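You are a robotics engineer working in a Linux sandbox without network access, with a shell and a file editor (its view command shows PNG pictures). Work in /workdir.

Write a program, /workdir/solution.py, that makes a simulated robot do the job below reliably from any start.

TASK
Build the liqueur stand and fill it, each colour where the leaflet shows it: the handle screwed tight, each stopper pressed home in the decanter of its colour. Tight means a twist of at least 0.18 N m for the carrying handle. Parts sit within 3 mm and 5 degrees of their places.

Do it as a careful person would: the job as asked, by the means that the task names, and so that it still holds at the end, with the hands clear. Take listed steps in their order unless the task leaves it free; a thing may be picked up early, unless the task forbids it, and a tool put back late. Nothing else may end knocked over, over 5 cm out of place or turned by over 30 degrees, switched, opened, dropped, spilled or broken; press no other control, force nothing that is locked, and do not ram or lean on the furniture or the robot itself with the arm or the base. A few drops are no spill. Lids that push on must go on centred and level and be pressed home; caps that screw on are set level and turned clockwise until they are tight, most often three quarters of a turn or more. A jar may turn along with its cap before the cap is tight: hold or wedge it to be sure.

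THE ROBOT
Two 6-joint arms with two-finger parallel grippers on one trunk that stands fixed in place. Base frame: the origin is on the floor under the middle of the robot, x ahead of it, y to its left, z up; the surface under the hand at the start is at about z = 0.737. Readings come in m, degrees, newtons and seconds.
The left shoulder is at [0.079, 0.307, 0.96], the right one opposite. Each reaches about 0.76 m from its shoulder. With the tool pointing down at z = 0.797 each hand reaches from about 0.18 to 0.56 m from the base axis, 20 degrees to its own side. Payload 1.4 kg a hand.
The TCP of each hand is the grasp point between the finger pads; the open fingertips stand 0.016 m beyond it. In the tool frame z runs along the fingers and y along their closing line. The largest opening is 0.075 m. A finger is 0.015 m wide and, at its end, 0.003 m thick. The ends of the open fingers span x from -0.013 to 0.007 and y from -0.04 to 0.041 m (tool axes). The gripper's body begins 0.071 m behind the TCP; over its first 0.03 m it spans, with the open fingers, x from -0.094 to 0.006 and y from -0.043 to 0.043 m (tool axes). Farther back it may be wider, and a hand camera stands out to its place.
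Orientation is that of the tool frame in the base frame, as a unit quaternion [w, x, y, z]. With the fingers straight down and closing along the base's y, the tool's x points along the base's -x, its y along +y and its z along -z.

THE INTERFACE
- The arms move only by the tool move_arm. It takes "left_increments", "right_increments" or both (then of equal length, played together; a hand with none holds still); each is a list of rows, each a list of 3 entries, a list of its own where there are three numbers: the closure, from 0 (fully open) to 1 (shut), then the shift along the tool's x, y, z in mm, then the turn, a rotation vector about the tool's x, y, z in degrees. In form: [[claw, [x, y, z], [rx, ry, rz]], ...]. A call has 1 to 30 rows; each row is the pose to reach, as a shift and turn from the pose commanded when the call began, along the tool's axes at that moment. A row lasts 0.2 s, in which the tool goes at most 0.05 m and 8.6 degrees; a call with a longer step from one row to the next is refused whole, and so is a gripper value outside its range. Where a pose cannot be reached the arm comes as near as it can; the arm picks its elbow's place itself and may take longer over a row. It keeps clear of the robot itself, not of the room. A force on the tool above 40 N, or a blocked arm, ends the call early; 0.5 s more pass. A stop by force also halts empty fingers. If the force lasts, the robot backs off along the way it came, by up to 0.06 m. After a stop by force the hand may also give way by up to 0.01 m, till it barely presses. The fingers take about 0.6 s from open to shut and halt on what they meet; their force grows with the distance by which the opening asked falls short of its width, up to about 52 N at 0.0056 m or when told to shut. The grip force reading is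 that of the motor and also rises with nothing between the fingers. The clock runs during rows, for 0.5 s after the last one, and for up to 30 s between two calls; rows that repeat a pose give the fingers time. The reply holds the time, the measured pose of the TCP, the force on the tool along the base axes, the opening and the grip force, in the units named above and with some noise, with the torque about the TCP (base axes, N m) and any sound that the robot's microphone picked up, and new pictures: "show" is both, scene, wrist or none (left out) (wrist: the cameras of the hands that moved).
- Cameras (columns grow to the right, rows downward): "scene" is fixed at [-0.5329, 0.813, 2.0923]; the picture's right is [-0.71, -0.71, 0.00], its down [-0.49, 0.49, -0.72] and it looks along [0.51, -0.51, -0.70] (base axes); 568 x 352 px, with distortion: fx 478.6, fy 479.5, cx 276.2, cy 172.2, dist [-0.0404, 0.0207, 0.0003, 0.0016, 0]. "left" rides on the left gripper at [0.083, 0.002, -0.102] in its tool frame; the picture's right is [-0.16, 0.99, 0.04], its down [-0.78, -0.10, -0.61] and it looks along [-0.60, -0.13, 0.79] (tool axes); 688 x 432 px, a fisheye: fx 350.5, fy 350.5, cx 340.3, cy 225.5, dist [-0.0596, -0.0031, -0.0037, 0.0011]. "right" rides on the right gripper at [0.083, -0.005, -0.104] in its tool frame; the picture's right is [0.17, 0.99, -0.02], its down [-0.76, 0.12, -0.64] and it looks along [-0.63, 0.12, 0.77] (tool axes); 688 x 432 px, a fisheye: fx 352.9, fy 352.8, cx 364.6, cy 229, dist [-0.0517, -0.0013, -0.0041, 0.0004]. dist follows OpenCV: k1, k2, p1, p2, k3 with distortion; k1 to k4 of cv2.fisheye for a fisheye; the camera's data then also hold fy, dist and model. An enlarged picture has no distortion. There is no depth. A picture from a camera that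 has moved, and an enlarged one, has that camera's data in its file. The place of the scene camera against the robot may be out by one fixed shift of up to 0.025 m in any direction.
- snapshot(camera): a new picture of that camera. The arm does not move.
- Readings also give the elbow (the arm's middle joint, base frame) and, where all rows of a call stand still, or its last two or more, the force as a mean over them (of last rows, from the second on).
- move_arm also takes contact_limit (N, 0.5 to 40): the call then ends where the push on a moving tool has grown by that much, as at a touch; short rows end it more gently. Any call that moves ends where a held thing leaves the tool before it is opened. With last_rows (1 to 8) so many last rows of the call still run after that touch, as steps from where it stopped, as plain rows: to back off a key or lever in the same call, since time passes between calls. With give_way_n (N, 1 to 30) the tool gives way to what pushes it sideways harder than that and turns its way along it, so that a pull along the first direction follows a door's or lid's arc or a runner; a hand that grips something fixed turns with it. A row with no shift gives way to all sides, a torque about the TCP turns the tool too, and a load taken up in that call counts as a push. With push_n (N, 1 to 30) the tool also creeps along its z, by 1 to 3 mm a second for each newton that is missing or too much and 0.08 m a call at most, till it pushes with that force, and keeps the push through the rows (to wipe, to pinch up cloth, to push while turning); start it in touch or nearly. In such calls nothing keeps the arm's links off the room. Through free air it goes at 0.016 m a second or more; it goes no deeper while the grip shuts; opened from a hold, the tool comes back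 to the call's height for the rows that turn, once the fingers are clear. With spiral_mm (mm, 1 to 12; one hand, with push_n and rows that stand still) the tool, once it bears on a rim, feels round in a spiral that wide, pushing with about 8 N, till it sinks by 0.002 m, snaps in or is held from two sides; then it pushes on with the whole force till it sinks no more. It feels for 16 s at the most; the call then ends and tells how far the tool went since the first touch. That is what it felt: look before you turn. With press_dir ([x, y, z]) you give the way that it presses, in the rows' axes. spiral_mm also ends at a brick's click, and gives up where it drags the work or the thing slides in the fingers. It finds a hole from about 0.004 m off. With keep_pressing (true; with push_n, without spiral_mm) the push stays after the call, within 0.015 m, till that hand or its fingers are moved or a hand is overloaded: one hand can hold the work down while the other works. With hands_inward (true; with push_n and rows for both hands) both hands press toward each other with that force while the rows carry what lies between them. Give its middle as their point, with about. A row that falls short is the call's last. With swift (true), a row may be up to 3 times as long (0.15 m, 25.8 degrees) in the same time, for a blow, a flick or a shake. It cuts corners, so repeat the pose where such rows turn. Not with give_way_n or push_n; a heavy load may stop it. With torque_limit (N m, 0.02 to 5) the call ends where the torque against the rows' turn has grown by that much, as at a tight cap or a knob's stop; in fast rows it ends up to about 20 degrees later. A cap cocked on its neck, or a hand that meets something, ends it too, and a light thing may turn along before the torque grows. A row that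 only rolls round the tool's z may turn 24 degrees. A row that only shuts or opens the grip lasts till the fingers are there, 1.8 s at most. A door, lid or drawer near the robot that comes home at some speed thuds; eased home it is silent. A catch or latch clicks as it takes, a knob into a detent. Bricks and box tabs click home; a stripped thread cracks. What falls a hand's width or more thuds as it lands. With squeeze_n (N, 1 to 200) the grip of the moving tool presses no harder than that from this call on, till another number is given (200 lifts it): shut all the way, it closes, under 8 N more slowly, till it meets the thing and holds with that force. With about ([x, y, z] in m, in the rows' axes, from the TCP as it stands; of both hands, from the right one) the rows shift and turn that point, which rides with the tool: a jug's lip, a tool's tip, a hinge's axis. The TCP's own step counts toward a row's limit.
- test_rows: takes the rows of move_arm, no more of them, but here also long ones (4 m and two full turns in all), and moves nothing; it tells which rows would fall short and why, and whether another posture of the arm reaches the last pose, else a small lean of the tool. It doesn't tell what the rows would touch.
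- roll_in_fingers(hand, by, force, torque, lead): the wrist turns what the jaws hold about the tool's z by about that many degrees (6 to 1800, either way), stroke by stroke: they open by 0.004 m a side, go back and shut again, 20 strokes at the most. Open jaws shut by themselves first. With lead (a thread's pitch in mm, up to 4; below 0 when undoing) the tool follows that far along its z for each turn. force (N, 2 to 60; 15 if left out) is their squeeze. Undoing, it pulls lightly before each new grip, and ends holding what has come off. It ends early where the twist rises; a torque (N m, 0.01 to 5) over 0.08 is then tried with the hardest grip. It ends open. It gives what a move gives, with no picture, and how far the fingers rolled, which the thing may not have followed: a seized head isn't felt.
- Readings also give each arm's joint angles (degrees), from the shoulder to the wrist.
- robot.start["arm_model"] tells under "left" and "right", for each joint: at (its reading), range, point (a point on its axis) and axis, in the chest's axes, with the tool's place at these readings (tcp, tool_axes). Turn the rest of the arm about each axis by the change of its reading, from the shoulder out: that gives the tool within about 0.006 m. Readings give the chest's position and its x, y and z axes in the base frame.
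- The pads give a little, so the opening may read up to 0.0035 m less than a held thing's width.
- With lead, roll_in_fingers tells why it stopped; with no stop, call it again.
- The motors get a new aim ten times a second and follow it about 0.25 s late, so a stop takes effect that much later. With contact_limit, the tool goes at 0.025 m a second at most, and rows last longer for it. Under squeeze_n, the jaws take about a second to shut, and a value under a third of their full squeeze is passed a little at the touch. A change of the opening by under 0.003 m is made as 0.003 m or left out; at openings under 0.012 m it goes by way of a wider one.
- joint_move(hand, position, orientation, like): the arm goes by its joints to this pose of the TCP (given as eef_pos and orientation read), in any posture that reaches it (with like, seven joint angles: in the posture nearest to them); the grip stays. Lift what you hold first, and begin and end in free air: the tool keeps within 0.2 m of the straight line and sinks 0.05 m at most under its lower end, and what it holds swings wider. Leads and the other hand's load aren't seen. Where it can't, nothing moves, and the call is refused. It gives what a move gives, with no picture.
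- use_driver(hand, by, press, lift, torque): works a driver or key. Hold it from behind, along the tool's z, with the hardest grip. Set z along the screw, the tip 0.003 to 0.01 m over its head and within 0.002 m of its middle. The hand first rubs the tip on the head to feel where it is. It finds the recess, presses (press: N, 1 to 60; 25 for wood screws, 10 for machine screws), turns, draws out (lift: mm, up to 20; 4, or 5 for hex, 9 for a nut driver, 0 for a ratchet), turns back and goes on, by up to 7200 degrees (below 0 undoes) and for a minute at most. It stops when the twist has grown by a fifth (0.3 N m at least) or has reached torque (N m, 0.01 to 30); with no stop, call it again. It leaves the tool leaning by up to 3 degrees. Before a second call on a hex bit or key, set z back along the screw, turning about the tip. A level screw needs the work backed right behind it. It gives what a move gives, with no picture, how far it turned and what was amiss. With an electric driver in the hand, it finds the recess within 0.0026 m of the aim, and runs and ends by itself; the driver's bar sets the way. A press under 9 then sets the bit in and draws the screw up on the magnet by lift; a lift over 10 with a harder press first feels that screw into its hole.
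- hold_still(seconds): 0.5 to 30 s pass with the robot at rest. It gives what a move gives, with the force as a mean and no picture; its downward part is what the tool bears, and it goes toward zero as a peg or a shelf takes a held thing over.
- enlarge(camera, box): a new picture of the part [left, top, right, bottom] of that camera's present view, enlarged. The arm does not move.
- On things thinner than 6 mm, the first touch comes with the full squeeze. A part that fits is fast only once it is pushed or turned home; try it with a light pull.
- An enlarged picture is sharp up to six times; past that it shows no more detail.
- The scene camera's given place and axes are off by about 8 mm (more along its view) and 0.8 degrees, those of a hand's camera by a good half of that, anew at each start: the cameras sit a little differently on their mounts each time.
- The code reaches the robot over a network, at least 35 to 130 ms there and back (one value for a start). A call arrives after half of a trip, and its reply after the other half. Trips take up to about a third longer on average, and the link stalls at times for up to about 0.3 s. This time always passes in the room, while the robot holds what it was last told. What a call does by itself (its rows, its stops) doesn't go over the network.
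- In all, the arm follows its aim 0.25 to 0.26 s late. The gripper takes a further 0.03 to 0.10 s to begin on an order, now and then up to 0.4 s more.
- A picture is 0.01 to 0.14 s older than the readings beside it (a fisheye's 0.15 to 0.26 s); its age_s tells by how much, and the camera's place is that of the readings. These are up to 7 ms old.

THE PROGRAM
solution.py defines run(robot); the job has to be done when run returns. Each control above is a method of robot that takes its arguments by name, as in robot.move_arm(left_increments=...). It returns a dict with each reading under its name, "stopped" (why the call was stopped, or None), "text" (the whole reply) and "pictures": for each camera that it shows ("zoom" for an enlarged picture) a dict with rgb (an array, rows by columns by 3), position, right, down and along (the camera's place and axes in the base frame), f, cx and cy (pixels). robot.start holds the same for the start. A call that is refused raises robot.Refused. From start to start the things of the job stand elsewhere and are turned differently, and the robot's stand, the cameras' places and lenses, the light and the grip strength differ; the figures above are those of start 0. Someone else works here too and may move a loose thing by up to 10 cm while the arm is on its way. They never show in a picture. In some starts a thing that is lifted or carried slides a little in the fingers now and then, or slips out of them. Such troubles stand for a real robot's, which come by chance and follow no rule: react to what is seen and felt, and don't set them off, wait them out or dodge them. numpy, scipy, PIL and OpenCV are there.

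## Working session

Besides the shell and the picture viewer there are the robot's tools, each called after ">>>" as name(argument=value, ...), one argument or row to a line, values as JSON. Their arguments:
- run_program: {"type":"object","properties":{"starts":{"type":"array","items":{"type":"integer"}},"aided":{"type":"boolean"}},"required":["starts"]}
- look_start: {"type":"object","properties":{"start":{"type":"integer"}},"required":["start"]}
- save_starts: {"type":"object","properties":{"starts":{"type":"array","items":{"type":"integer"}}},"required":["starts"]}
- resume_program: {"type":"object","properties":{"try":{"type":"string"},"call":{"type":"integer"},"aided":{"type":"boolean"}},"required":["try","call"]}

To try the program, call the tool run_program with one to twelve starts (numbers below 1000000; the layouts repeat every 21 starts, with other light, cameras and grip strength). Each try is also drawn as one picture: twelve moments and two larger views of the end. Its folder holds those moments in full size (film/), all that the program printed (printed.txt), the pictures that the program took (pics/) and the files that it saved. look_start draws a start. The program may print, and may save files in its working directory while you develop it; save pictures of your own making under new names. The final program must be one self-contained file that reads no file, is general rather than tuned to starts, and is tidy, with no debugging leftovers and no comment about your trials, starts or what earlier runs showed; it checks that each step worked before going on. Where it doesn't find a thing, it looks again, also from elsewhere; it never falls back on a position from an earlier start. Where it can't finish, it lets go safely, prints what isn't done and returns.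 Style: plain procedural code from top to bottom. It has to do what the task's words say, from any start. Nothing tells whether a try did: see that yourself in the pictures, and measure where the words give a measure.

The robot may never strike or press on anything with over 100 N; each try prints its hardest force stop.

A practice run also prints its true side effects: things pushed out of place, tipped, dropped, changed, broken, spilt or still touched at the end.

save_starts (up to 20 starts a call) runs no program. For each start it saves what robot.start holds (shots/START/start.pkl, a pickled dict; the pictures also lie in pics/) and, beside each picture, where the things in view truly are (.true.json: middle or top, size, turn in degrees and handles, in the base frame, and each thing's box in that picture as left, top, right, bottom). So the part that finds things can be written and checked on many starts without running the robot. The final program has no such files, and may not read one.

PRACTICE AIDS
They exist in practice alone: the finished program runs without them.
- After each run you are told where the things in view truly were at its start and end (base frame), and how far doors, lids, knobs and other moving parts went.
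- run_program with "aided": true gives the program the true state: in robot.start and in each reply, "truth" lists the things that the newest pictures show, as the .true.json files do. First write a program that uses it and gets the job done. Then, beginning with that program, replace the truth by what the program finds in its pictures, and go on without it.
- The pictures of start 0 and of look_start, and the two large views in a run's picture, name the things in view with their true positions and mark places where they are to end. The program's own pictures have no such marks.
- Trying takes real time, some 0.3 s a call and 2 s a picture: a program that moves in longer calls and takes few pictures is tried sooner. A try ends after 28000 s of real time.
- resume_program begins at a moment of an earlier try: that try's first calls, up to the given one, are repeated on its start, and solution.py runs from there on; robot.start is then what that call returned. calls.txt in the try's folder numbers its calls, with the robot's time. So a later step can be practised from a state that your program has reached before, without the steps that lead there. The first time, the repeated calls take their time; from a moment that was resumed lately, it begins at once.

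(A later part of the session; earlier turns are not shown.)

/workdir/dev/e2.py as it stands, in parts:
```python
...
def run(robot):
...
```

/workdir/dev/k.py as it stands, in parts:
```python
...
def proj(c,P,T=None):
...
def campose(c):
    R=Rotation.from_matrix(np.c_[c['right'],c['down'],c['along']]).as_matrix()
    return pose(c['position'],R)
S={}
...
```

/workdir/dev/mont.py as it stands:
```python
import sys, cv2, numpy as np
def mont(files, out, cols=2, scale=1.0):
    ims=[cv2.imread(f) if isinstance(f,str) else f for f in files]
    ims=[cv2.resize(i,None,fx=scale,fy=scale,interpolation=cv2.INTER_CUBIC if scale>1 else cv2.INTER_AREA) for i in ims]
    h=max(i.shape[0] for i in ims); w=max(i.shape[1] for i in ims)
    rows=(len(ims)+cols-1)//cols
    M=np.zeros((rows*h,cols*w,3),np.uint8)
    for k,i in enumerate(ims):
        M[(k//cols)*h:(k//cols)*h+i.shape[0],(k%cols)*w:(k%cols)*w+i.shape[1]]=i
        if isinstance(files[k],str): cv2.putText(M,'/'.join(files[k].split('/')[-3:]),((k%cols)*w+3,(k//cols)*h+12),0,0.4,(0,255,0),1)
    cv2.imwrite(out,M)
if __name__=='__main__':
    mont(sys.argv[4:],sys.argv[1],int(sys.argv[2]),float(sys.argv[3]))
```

>>> run_program(
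  starts=[5],
  aided=true,
)

```text
start 5: the program ran to its end; ended at 221 s after 87 calls; force stops 0; side effects: none; picture: runs/005_start5/film.png
truly, at the start (base frame, m): liqueur stand base middle [0.545, 0.107, 0.775], turned -91.0 degrees; brass pillar middle [0.397, 0.122, 0.766], turned -39.0 degrees; brass pillar middle [0.714, 0.262, 0.766], turned 167.0 degrees; brass pillar middle [0.373, 0.159, 0.766], turned -9.0 degrees; brass pillar middle [0.344, 0.311, 0.766], turned 110.0 degrees; gallery plate middle [0.559, 0.413, 0.766], turned -92.0 degrees; opaline glass middle [0.51, -0.39, 0.769], turned -160.0 degrees; opaline glass middle [0.47, -0.166, 0.769], turned 41.0 degrees; opaline glass middle [0.414, -0.382, 0.769], turned 71.0 degrees; opaline glass middle [0.533, -0.145, 0.769], turned -1.0 degrees; opaline glass middle [0.637, -0.176, 0.769], turned 96.0 degrees; opaline glass middle [0.467, -0.271, 0.769], turned 134.0 degrees; opaline decanter middle [0.561, -0.27, 0.799], turned -154.0 degrees; opaline decanter middle [0.63, -0.36, 0.799], turned 6.0 degrees; carrying handle middle [0.668, -0.099, 0.758], turned 149.0 degrees; stopper middle [0.388, -0.04, 0.755], turned -13.0 degrees
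truly, at the end (base frame, m): liqueur stand base middle [0.545, 0.107, 0.775], turned -91.0 degrees; brass pillar middle [0.397, 0.122, 0.766], turned -39.0 degrees; brass pillar middle [0.714, 0.262, 0.766], turned 167.0 degrees; brass pillar middle [0.373, 0.159, 0.766], turned -9.0 degrees; brass pillar middle [0.344, 0.311, 0.766], turned 110.0 degrees; gallery plate middle [0.559, 0.413, 0.766], turned -92.0 degrees; opaline glass middle [0.51, -0.39, 0.769], turned -160.0 degrees; opaline glass middle [0.47, -0.166, 0.769], turned 41.0 degrees; opaline glass middle [0.414, -0.382, 0.769], turned 71.0 degrees; opaline glass middle [0.533, -0.145, 0.769], turned -1.0 degrees; opaline glass middle [0.637, -0.176, 0.769], turned 96.0 degrees; opaline glass middle [0.467, -0.271, 0.769], turned 134.0 degrees; opaline decanter middle [0.561, -0.27, 0.799], turned -154.0 degrees; opaline decanter middle [0.63, -0.36, 0.799], turned 6.0 degrees; carrying handle middle [0.668, -0.099, 0.758], turned 149.0 degrees; stopper middle [0.388, -0.04, 0.755], turned -13.0 degrees
no -y
no z
none brass pillar 28
```

>>> save_starts(
  starts=[21,22,26,35,42,1000,54321],
)

```text
shots/21: start.pkl, pics/000_scene.true.json, pics/000_right.true.json, pics/000_left.true.json
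shots/22: start.pkl, pics/000_scene.true.json, pics/000_right.true.json, pics/000_left.true.json
shots/26: start.pkl, pics/000_scene.true.json, pics/000_right.true.json, pics/000_left.true.json
shots/35: start.pkl, pics/000_scene.true.json, pics/000_right.true.json, pics/000_left.true.json
shots/42: start.pkl, pics/000_scene.true.json, pics/000_right.true.json, pics/000_left.true.json
shots/1000: start.pkl, pics/000_scene.true.json, pics/000_right.true.json, pics/000_left.true.json
shots/54321: start.pkl, pics/000_scene.true.json, pics/000_right.true.json, pics/000_left.true.json
```

```bash
cd /workdir; python3 - <<'E'
import json
for s in [0,21,42,1,22,5,26,14,35,13,1000,15,54321]:
    T={}
    for c in ['scene','left','right']:
        for t in json.load(open(f'shots/{s}/pics/000_{c}.true.json'))['things']: T[(t['name'],tuple(t['centre']))]=t
    print(s,[(n.split()[-1][:4],c[0],c[1],int(t['yaw']))+((t['size'][0],) if 'base' in n else ()) for (n,c),t in T.items() if 'glass' not in n and ('pillar' not in n or t['tilt'])])
E
cat > dev/a4.py <<'E'
from k import *
from mont import mont
st,data=pickle.load(open('runs/005_start5/data.pkl','rb'))
ims=[]
for d in data:
    if 'T' not in d: continue
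    c=d['z'];T=d['T'];ax=0 if 'y' in d['name'] else 1
    big=len(ims)%2==0
    res=.0005 if big else .00025
    a=np.arange(-.15,.15,res) if big else np.arange(-.075,.075,res);z=np.arange(-.27,.04,res) if big else np.arange(-.12,.035,res)
    A,Z=np.meshgrid(a,z);P=np.zeros((A.size,3));P[:,ax]=A.ravel();P[:,2]=Z.ravel()
    if ax==1 and big: P[:,0]=-.044
    U=proj(c,P@T[:3,:3].T+T[:3,3]).astype(np.float32).reshape(*A.shape,2)
    im=cv2.remap(c['rgb'],U[...,0],U[...,1],cv2.INTER_CUBIC)[...,::-1]
    im=(255*(im/255.)**.55).astype(np.uint8).copy()
    st_=.02 if big else .01
    for v in np.arange(-.3,.3,st_):
        x=int(round((v-a[0])/res));y=int(round((v-z[0])/res))
        cv2.putText(im,str(int(round(v*1000))),(x-10,12),0,.33,(0,0,255));cv2.putText(im,str(int(round(v*1000))),(0,y+4),0,.33,(0,0,255))
        for w in np.arange(-.3,.3,st_): cv2.circle(im,(x,int(round((w-z[0])/res))),1,(0,255,0),-1)
    ims.append(im);print(d['name'],(np.linalg.inv(T)@[*c['position'],1])[:3])
mont([ims[i] for i in (0,2,4,1,3,7)],'v/a.png',3)
E
python3 dev/a4.py
```

```text
0 [('base', 0.467, -0.036, -89, 0.243), ('plat', 0.509, 0.263, 103), ('deca', 0.699, -0.434, 141), ('deca', 0.598, -0.034, 175), ('hand', 0.571, -0.555, -87), ('stop', 0.283, 0.41, -74)]
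21 [('base', 0.467, -0.036, -89, 0.243), ('plat', 0.509, 0.263, 103), ('deca', 0.699, -0.434, 141), ('deca', 0.598, -0.034, 175), ('hand', 0.571, -0.555, -87), ('stop', 0.283, 0.41, -74)]
42 [('base', 0.467, -0.036, -89, 0.243), ('plat', 0.509, 0.263, 103), ('deca', 0.699, -0.434, 141), ('deca', 0.598, -0.034, 175), ('hand', 0.571, -0.555, -87), ('stop', 0.283, 0.41, -74)]
1 [('base', 0.58, 0.045, -156, 0.251), ('plat', 0.501, 0.4, 98), ('deca', 0.424, -0.324, 152), ('deca', 0.525, -0.416, 17), ('hand', 0.466, -0.204, -156), ('stop', 0.388, 0.16, -70)]
22 [('base', 0.58, 0.045, -156, 0.251), ('plat', 0.501, 0.4, 98), ('deca', 0.424, -0.324, 152), ('deca', 0.525, -0.416, 17), ('hand', 0.466, -0.204, -156), ('stop', 0.388, 0.16, -70)]
5 [('base', 0.545, 0.107, -91, 0.232), ('plat', 0.559, 0.413, -92), ('deca', 0.561, -0.27, -154), ('deca', 0.63, -0.36, 6), ('hand', 0.668, -0.099, 149), ('stop', 0.388, -0.04, -13)]
26 [('base', 0.545, 0.107, -91, 0.232), ('plat', 0.559, 0.413, -92), ('deca', 0.561, -0.27, -154), ('deca', 0.63, -0.36, 6), ('hand', 0.668, -0.099, 149), ('stop', 0.388, -0.04, -13)]
14 [('base', 0.552, -0.147, -2, 0.258), ('pill', 0.527, 0.177, 85), ('plat', 0.644, 0.116, -99), ('deca', 0.406, -0.498, 119), ('deca', 0.49, -0.617, -103), ('hand', 0.642, -0.566, -12), ('stop', 0.407, 0.199, -42)]
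35 [('base', 0.552, -0.147, -2, 0.258), ('pill', 0.527, 0.177, 85), ('plat', 0.644, 0.116, -99), ('deca', 0.406, -0.498, 119), ('deca', 0.49, -0.617, -103), ('hand', 0.642, -0.566, -12), ('stop', 0.407, 0.199, -42)]
13 [('base', 0.459, -0.052, -87, 0.264), ('plat', 0.524, 0.226, 85), ('deca', 0.681, -0.35, -149), ('deca', 0.624, 0.003, -97), ('hand', 0.433, -0.356, 138), ('stop', 0.381, 0.317, -33)]
1000 [('base', 0.459, -0.052, -87, 0.264), ('plat', 0.524, 0.227, 85), ('deca', 0.681, -0.349, -148), ('deca', 0.624, 0.004, -97), ('hand', 0.433, -0.355, 138), ('stop', 0.381, 0.317, -33)]
15 [('base', 0.546, -0.078, -87, 0.237), ('plat', 0.625, 0.257, -84), ('deca', 0.732, -0.132, 23), ('deca', 0.516, -0.255, -88), ('hand', 0.403, -0.378, -92), ('stop', 0.466, 0.324, -64)]
54321 [('base', 0.546, -0.078, -87, 0.237), ('plat', 0.625, 0.257, -84), ('deca', 0.732, -0.132, 23), ('deca', 0.516, -0.255, -88), ('hand', 0.403, -0.378, -92), ('stop', 0.466, 0.324, -64)]
y [-0.0013  0.5481  0.    ]
y [-0.0013  0.5481  0.    ]
x [ 0.5624  0.0028 -0.003 ]
x [ 0.5624  0.0028 -0.003 ]
-x [-0.5362  0.0018 -0.0008]
-x [-0.5362  0.0018 -0.0008]
-x1 [-0.559   0.0032 -0.0045]
-x1 [-0.559   0.0032 -0.0045]
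```

View /workdir/v/a.png

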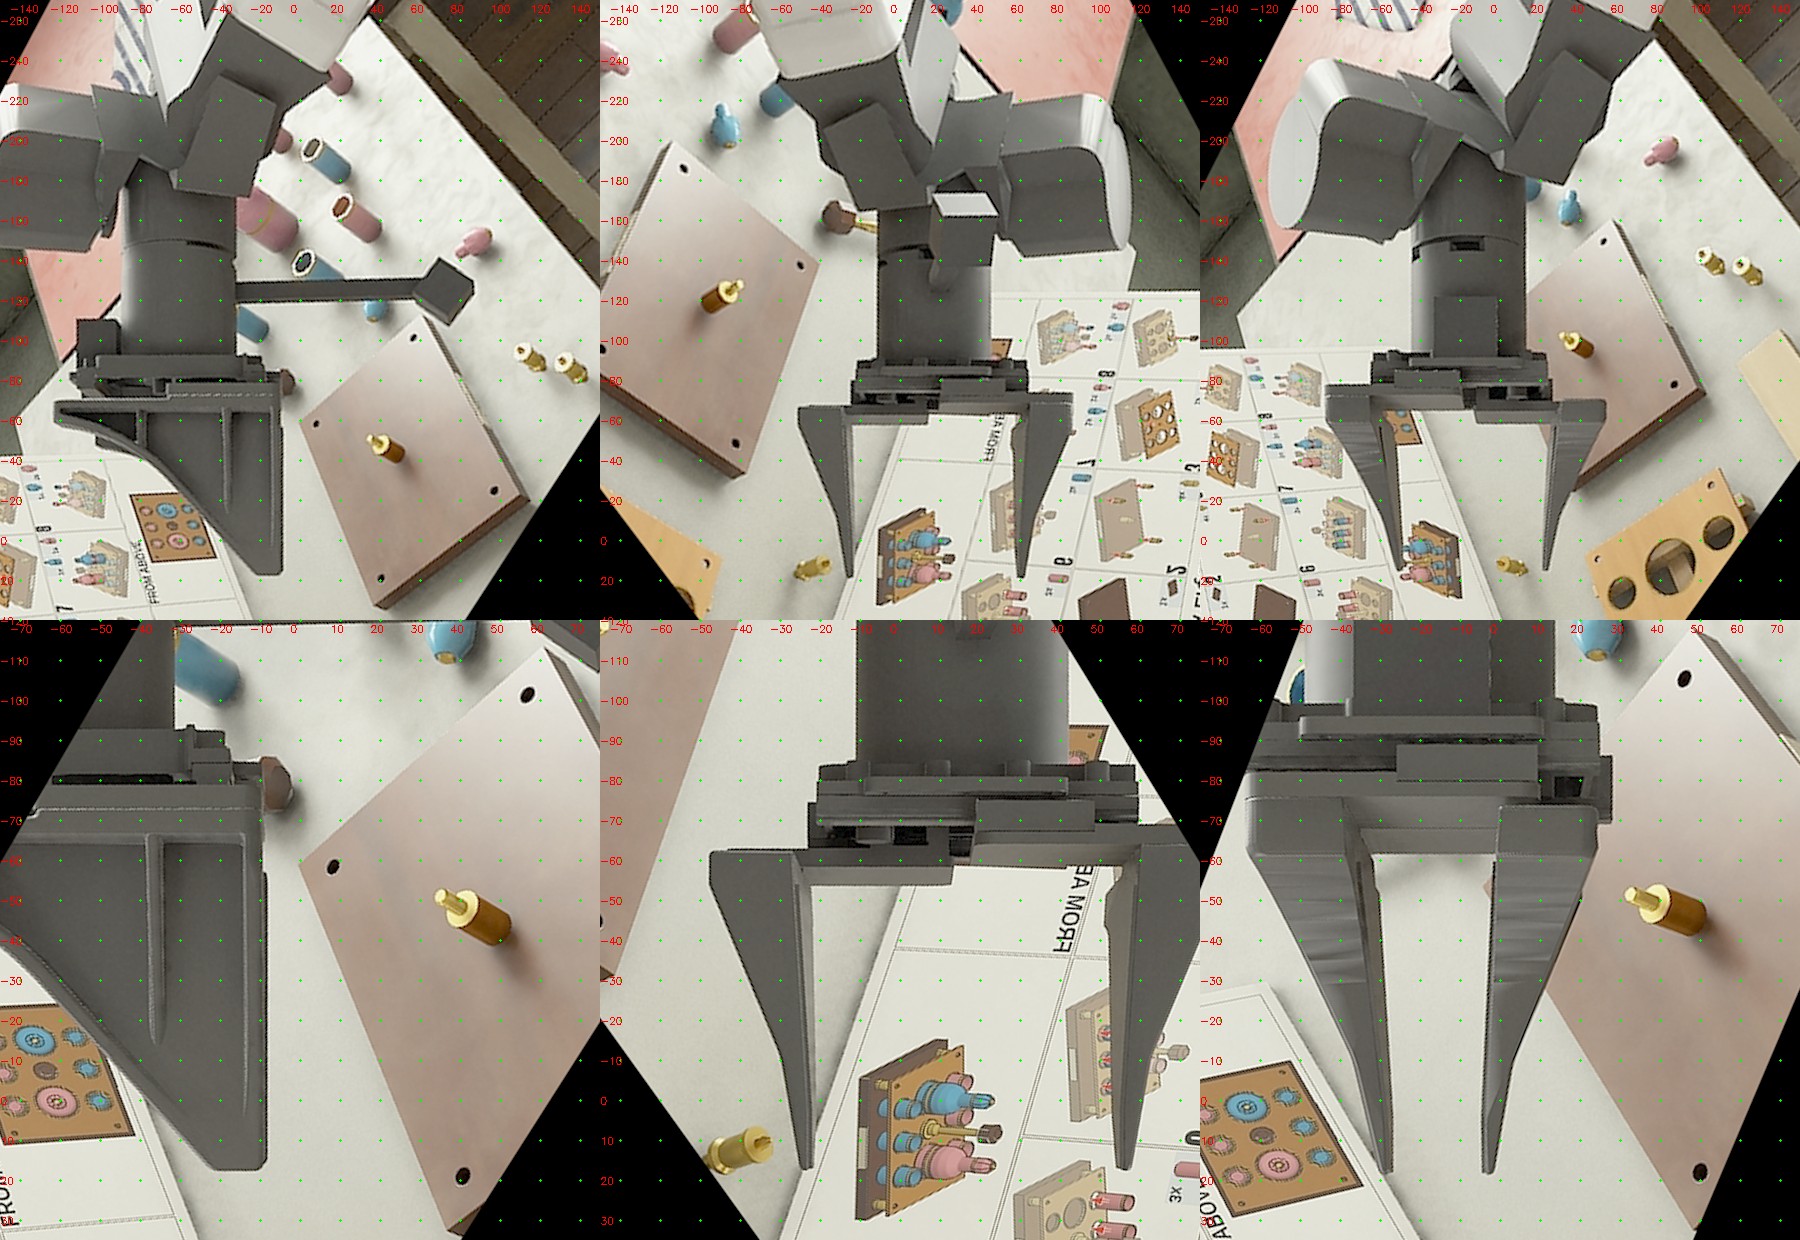

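```bash
cd /workdir; cat > dev/a5.py <<'E'
from k import *
from mont import mont
st,data=pickle.load(open('runs/005_start5/data.pkl','rb'))
D=[d for d in data if 'Tc' in d]
for i,d in enumerate(D): print(i,d['name'],(d['Tc'][:3,3]-d['t']['centre']).round(3),d['z']['f'],proj(d['z'],np.array(d['t']['centre']),d['Tc']).round())
mont([d['z']['rgb'][...,::-1].copy() for d in D]+[d['z']['rgb'][...,::-1].copy() for d in data if d['name']=='fing'][1:4:2],'v/a.png',5,.58)
print([(d['r'][d['h']+'_gripper_width'],d['r'][d['h']+'_gripper_force']) for d in data if d['name']=='fing'])
E
python3 dev/a5.py
```

```text
0 brass pillar [-0.027  0.192  0.196] 2361.8 [[342. 367.]]
1 brass pillar [-0.053 -0.045  0.256] 2231.8 [[344. 370.]]
2 gallery plate [-0.042  0.     0.406] 794.2 [[340. 406.]]
3 gallery plate [-0.136 -0.169  0.379] 850.8 [[341. 403.]]
4 liqueur stand base [-0.22  -0.134  0.146] 2127.0 [[344. 374.]]
5 liqueur stand base [-0.182  0.024  0.22 ] 2343.9 [[345. 358.]]
6 stopper [ 0.002 -0.013  0.292] 2566.5 [[357. 372.]]
7 stopper [-0.143  0.104  0.21 ] 2380.1 [[354. 377.]]
8 stopper [-0.175 -0.109  0.204] 2566.5 [[355. 376.]]
9 opaline glass [-0.16   0.288  0.145] 2376.5 [[357. 376.]]
10 opaline glass [-0.161 -0.045  0.198] 1722.5 [[357. 381.]]
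11 opaline glass [-0.024  0.072  0.284] 2251.3 [[359. 367.]]
12 opaline decanter [-0.185 -0.101  0.12 ] 922.1 [[358. 299.]]
13 opaline decanter [-0.154  0.094  0.213] 1096.8 [[364. 387.]]
14 opaline decanter [-0.099 -0.005  0.265] 1148.3 [[364. 376.]]
15 carrying handle [-0.055  0.027  0.281] 1102.3 [[359. 357.]]
16 carrying handle [-0.181  0.105  0.204] 1117.5 [[359. 385.]]
17 carrying handle [-0.195  0.139  0.192] 1185.5 [[355. 331.]]
[(0.075, 0.0), (0.0451, 0.0), (0.0231, 0.0), (0.0, 44.8), (0.075, 0.0), (0.0451, 0.1), (0.0231, 0.1), (0.0, 44.4)]
```

View /workdir/v/a.png

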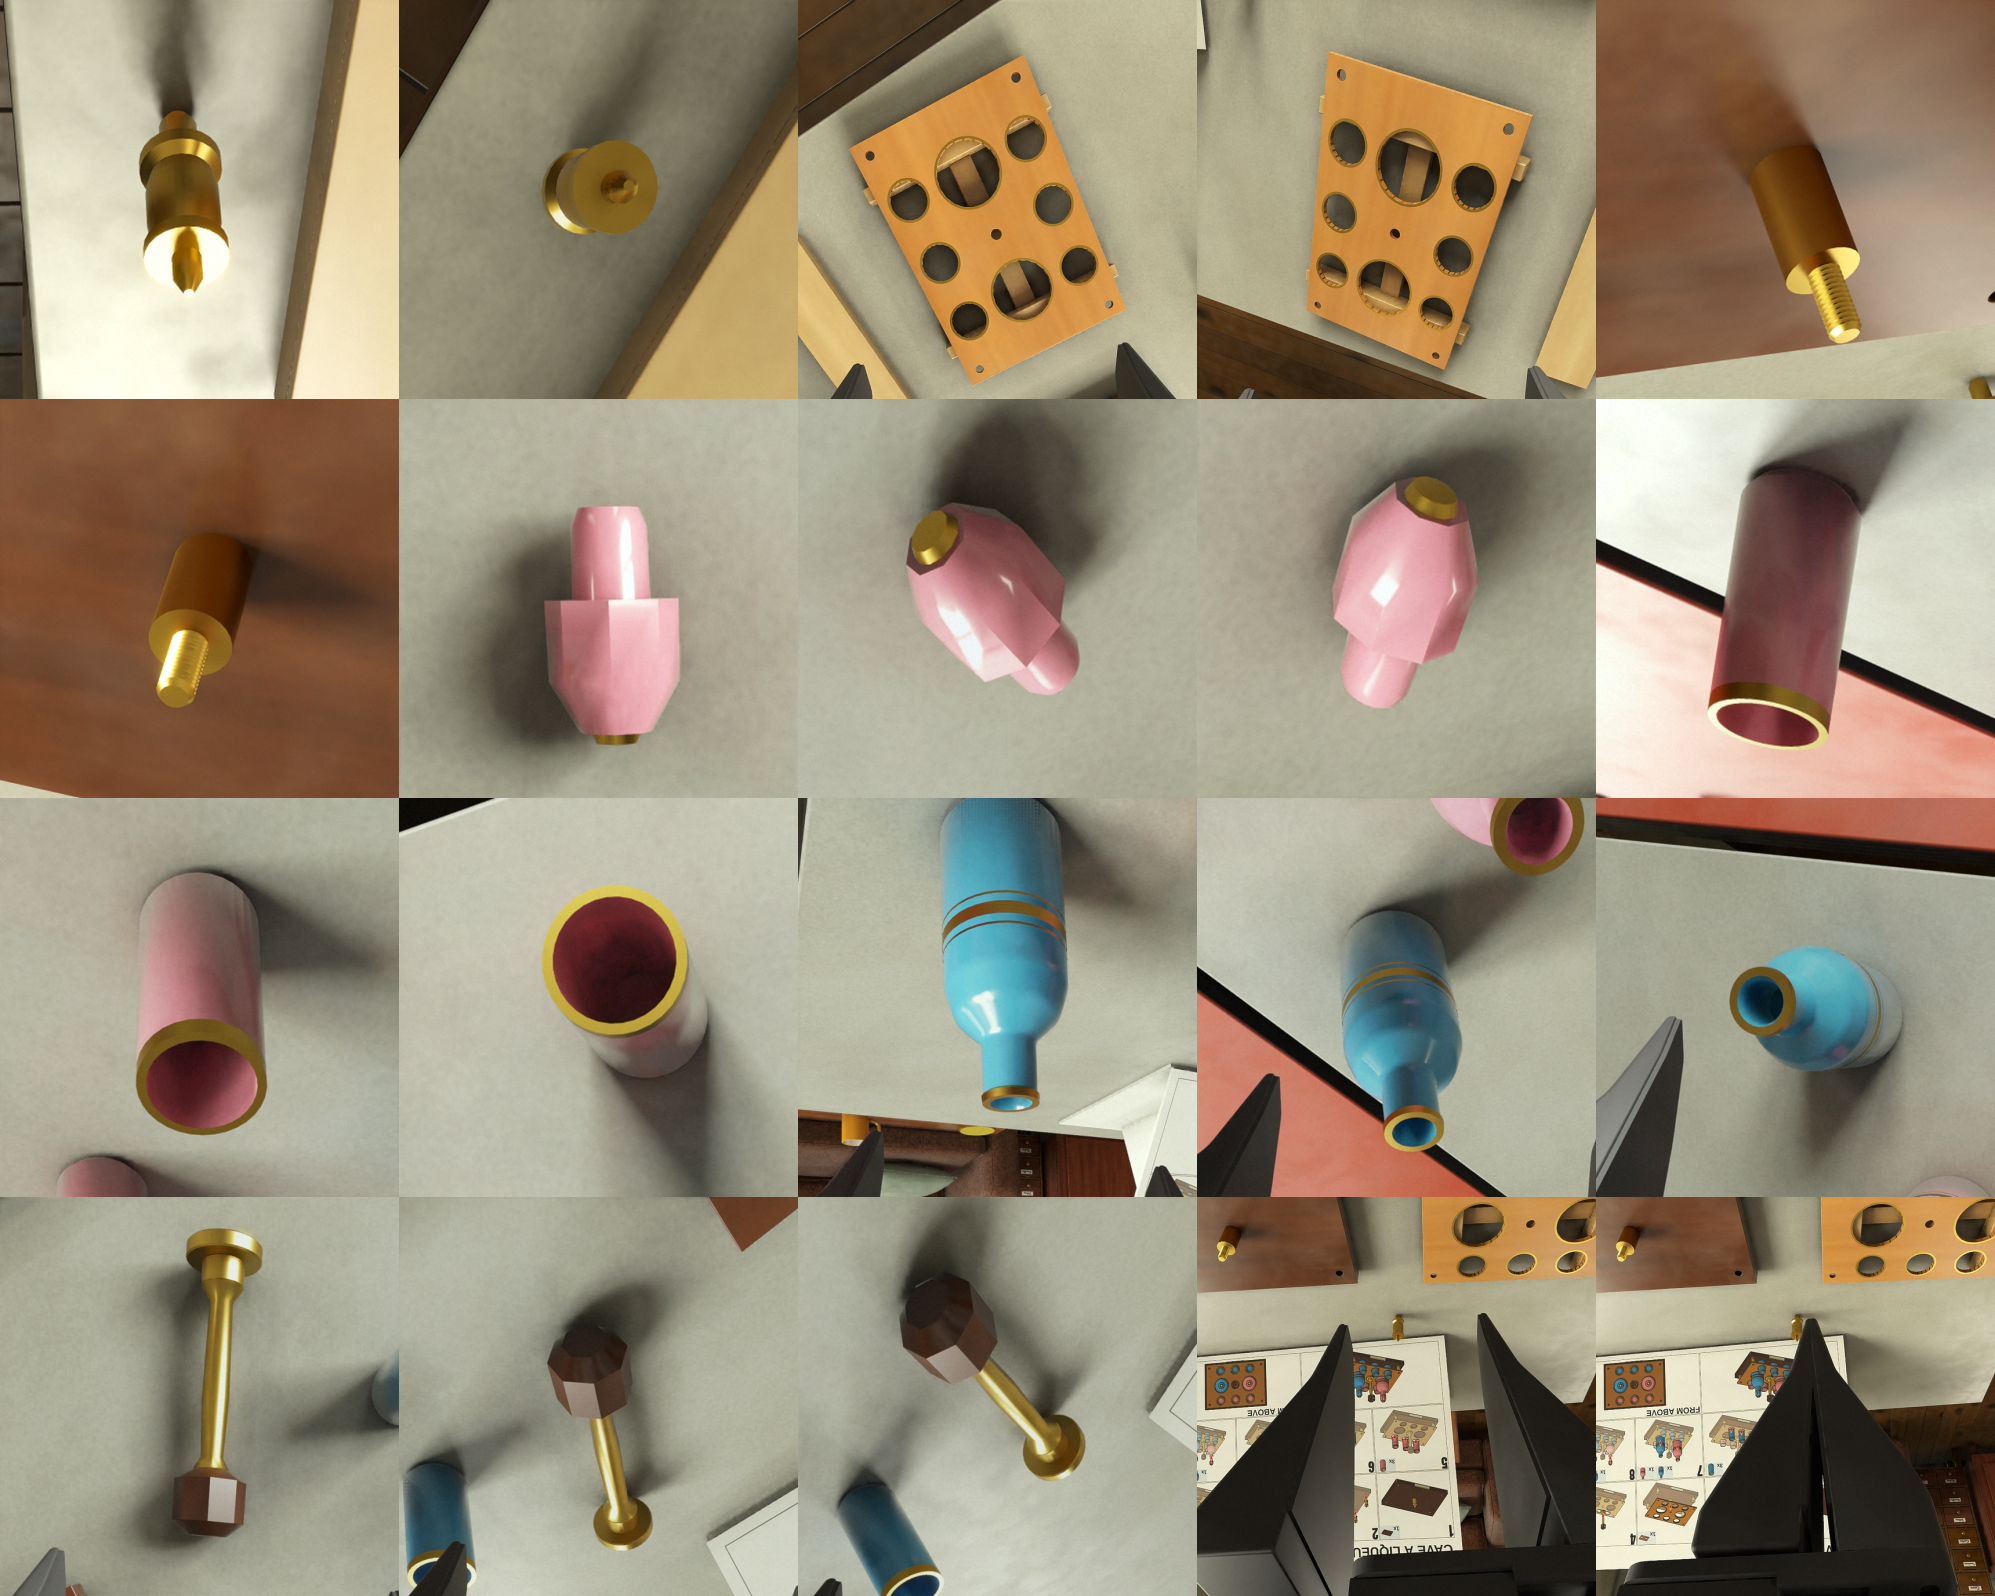

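```bash
cd /workdir; mkdir -p src; cat > src/10_head.py <<'E'
"""Build the liqueur stand and fill it as its leaflet shows.

The hand cameras first calibrate both arms on the stand's base. Each part is then found by
matching its outline, measured again in the fingers, and led into its place by sight.
Poses are 4 x 4 matrices; lengths are in metres unless a name or a comment says otherwise.
"""
import itertools

import cv2
import numpy as np
from scipy.spatial.transform import Rotation

MM = 0.001
DEG = np.pi / 180
UP = np.array([0.0, 0.0, 1.0])
SIDE = {"left": 1, "right": -1}
OTHER = {"left": "right", "right": "left"}

# What is known of the room and of each arm; run() fills both.
world = {}
arms = {}


# ---------------------------------------------------------------- poses

def unit(v):
    v = np.asarray(v, float)
    return v / np.maximum(np.linalg.norm(v, axis=-1, keepdims=True), 1e-12)


def length(v):
    return np.linalg.norm(v, axis=-1)


def turn(vector):
    return Rotation.from_rotvec(vector).as_matrix()


def turn_vector(matrix):
    return Rotation.from_matrix(matrix).as_rotvec()


def about(axis, angle):
    """Rotations about the x, y or z axis (0, 1, 2), for one angle or an array of them."""
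    angle = np.asarray(angle, float)
    out = np.zeros(angle.shape + (3, 3))
    i, j = (axis + 1) % 3, (axis + 2) % 3
    out[..., axis, axis] = 1
    out[..., i, i] = out[..., j, j] = np.cos(angle)
    out[..., j, i] = np.sin(angle)
    out[..., i, j] = -out[..., j, i]
    return out


def pose(position=(0, 0, 0), axes=np.eye(3)):
    position = np.asarray(position, float)
    out = np.zeros(np.broadcast_shapes(position.shape[:-1], axes.shape[:-2]) + (4, 4))
    out[..., :3, :3] = axes
    out[..., :3, 3] = position
    out[..., 3, 3] = 1
    return out


def rotate(axes, v):
    return (axes @ np.asarray(v, float)[..., None])[..., 0]


def inverse(T):
    axes = np.swapaxes(T[..., :3, :3], -1, -2)
    return pose(-rotate(axes, T[..., :3, 3]), axes)


def nudge(x):
    """The pose made of a rotation vector and a shift."""
    return pose(x[..., 3:], turn(x[..., :3]))


def as_nudge(T):
    return np.concatenate([turn_vector(T[..., :3, :3]), T[..., :3, 3]], axis=-1)


def shifted(T, shift):
    return pose(T[..., :3, 3] + shift, T[..., :3, :3])


def to_world(T, points):
    return np.asarray(points) @ T[:3, :3].T + T[:3, 3]


def to_local(T, points):
    return (np.asarray(points) - T[:3, 3]) @ T[:3, :3]


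def align(a, b):
    """The least rotation that takes direction a to direction b."""
    axis = np.cross(a, b)
    return turn(unit(axis) * np.arctan2(length(axis), np.dot(a, b)))


def between(A, B, share):
    share = np.asarray(share, float)[..., None]
    spin = turn_vector(A[:3, :3].T @ B[:3, :3])
    return pose(A[:3, 3] + share * (B[:3, 3] - A[:3, 3]), A[:3, :3] @ turn(share * spin))


def wrap(angle, period=2 * np.pi):
    return (angle + period / 2) % period - period / 2


E
cat > dev/a6.py <<'E'
from k import *
from mont import mont
st,data=pickle.load(open('runs/005_start5/data.pkl','rb'))
D=[d for d in data if 'Tc' in d]
s=.2322/.244
def rect(d,O,ex,ez,xr,zr,res,step):
    a=np.arange(*xr,res);z=np.arange(*zr,res)[::-1];A,Z=np.meshgrid(a,z)
    P=O+(A.reshape(-1,1)*ex+Z.reshape(-1,1)*ez)*s*.001
    U=proj(d['z'],P,d['Tc']).astype(np.float32).reshape(*A.shape,2)
    im=cv2.remap(d['z']['rgb'],U[...,0],U[...,1],cv2.INTER_CUBIC)[...,::-1].copy()
    for v in np.arange(-200,200,step):
        x=int(round((v-a[0])/res));y=int(round((z[0]-v)/res))
        cv2.putText(im,str(v),(x-8,12),0,.33,(0,0,255));cv2.putText(im,str(v),(0,y+4),0,.33,(0,0,255))
        for w in np.arange(-200,200,step): cv2.circle(im,(x,int(round((z[0]-w)/res))),1,(0,255,0),-1)
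    return im
ims=[]
for i,xr,zr,res,step in [(0,(-15,15),(-8,55),.09,5),(4,(-15,15),(10,73),.09,5),(9,(-20,20),(-10,70),.115,5),(12,(-35,35),(-10,130),.2,10)]:
    d=D[i];O=np.array([*d['t']['centre'][:2],.743]);v=d['Tc'][:3,3]-O;ex=np.cross([0,0,1],v);ex/=np.linalg.norm(ex)
    ims.append(rect(d,O,ex,np.array([0,0,1.]),xr,zr,res,step))
for i,L,xr,zr,res,step in [(6,38,(-15,15),(-10,50),.086,5),(15,118.5,(-30,30),(-10,130),.2,10)]:
    d=D[i];a=np.radians(d['t']['yaw']);ez=np.array([np.cos(a),np.sin(a),0]);
    if i==15: ez=np.cross(ez,[0,0,1])
    else: ez=np.cross(ez,[0,0,1])
    ims.append(rect(d,np.array(d['t']['centre'])-ez*L*s/2000,np.cross(ez,[0,0,1]),ez,xr,zr,res,step))
mont(ims,'v/a.png',6)
d=D[2];a=np.radians(d['t']['yaw']);ex=np.array([np.cos(a),np.sin(a),0])
cv2.imwrite('v/b.png',rect(d,np.array([*d['t']['centre'][:2],.768]),ex,np.cross([0,0,1],ex),(-130,130),(-100,100),.28,20))
_,dd=pickle.load(open('runs/004_start5/data.pkl','rb'))
print(np.array([[d['z']['f'],np.degrees(np.arctan(d['z']['cy']/d['z']['f']))] for d in dd]).round().T)
E
python3 dev/a6.py
```

```text
[[600. 561. 523. 664. 592. 430. 283. 573. 754. 548. 535. 506. 559. 446. 486. 721. 544. 574. 500. 479. 451. 422. 793. 509. 410. 560. 654. 508. 439. 634. 618. 753. 746. 550. 786. 658. 823. 556. 626.
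  552. 771. 550. 632. 497. 738. 630. 711. 738. 803. 791. 520. 524. 657. 835. 773. 744. 568. 927. 837. 817. 603. 407. 529. 892. 819. 684. 682. 643. 648. 611. 476. 857.]
 [ 48.  50.  47.  47.  45.  53.  65.  47.  42.  45.  46.  47.  45.  52.  47.  41.  46.  45.  48.  48.  50.  52.  41.  48.  52.  48.  45.  48.  52.  45.  45.  44.  42.  47.  44.  43.  40.  47.  44.
   46.  41.  45.  43.  50.  41.  44.  42.  41.  41.  40.  46.  47.  43.  40.  41.  41.  48.  38.  40.  39.  44.  51.  49.  39.  41.  45.  43.  45.  46.  44.  49.  39.]]
```

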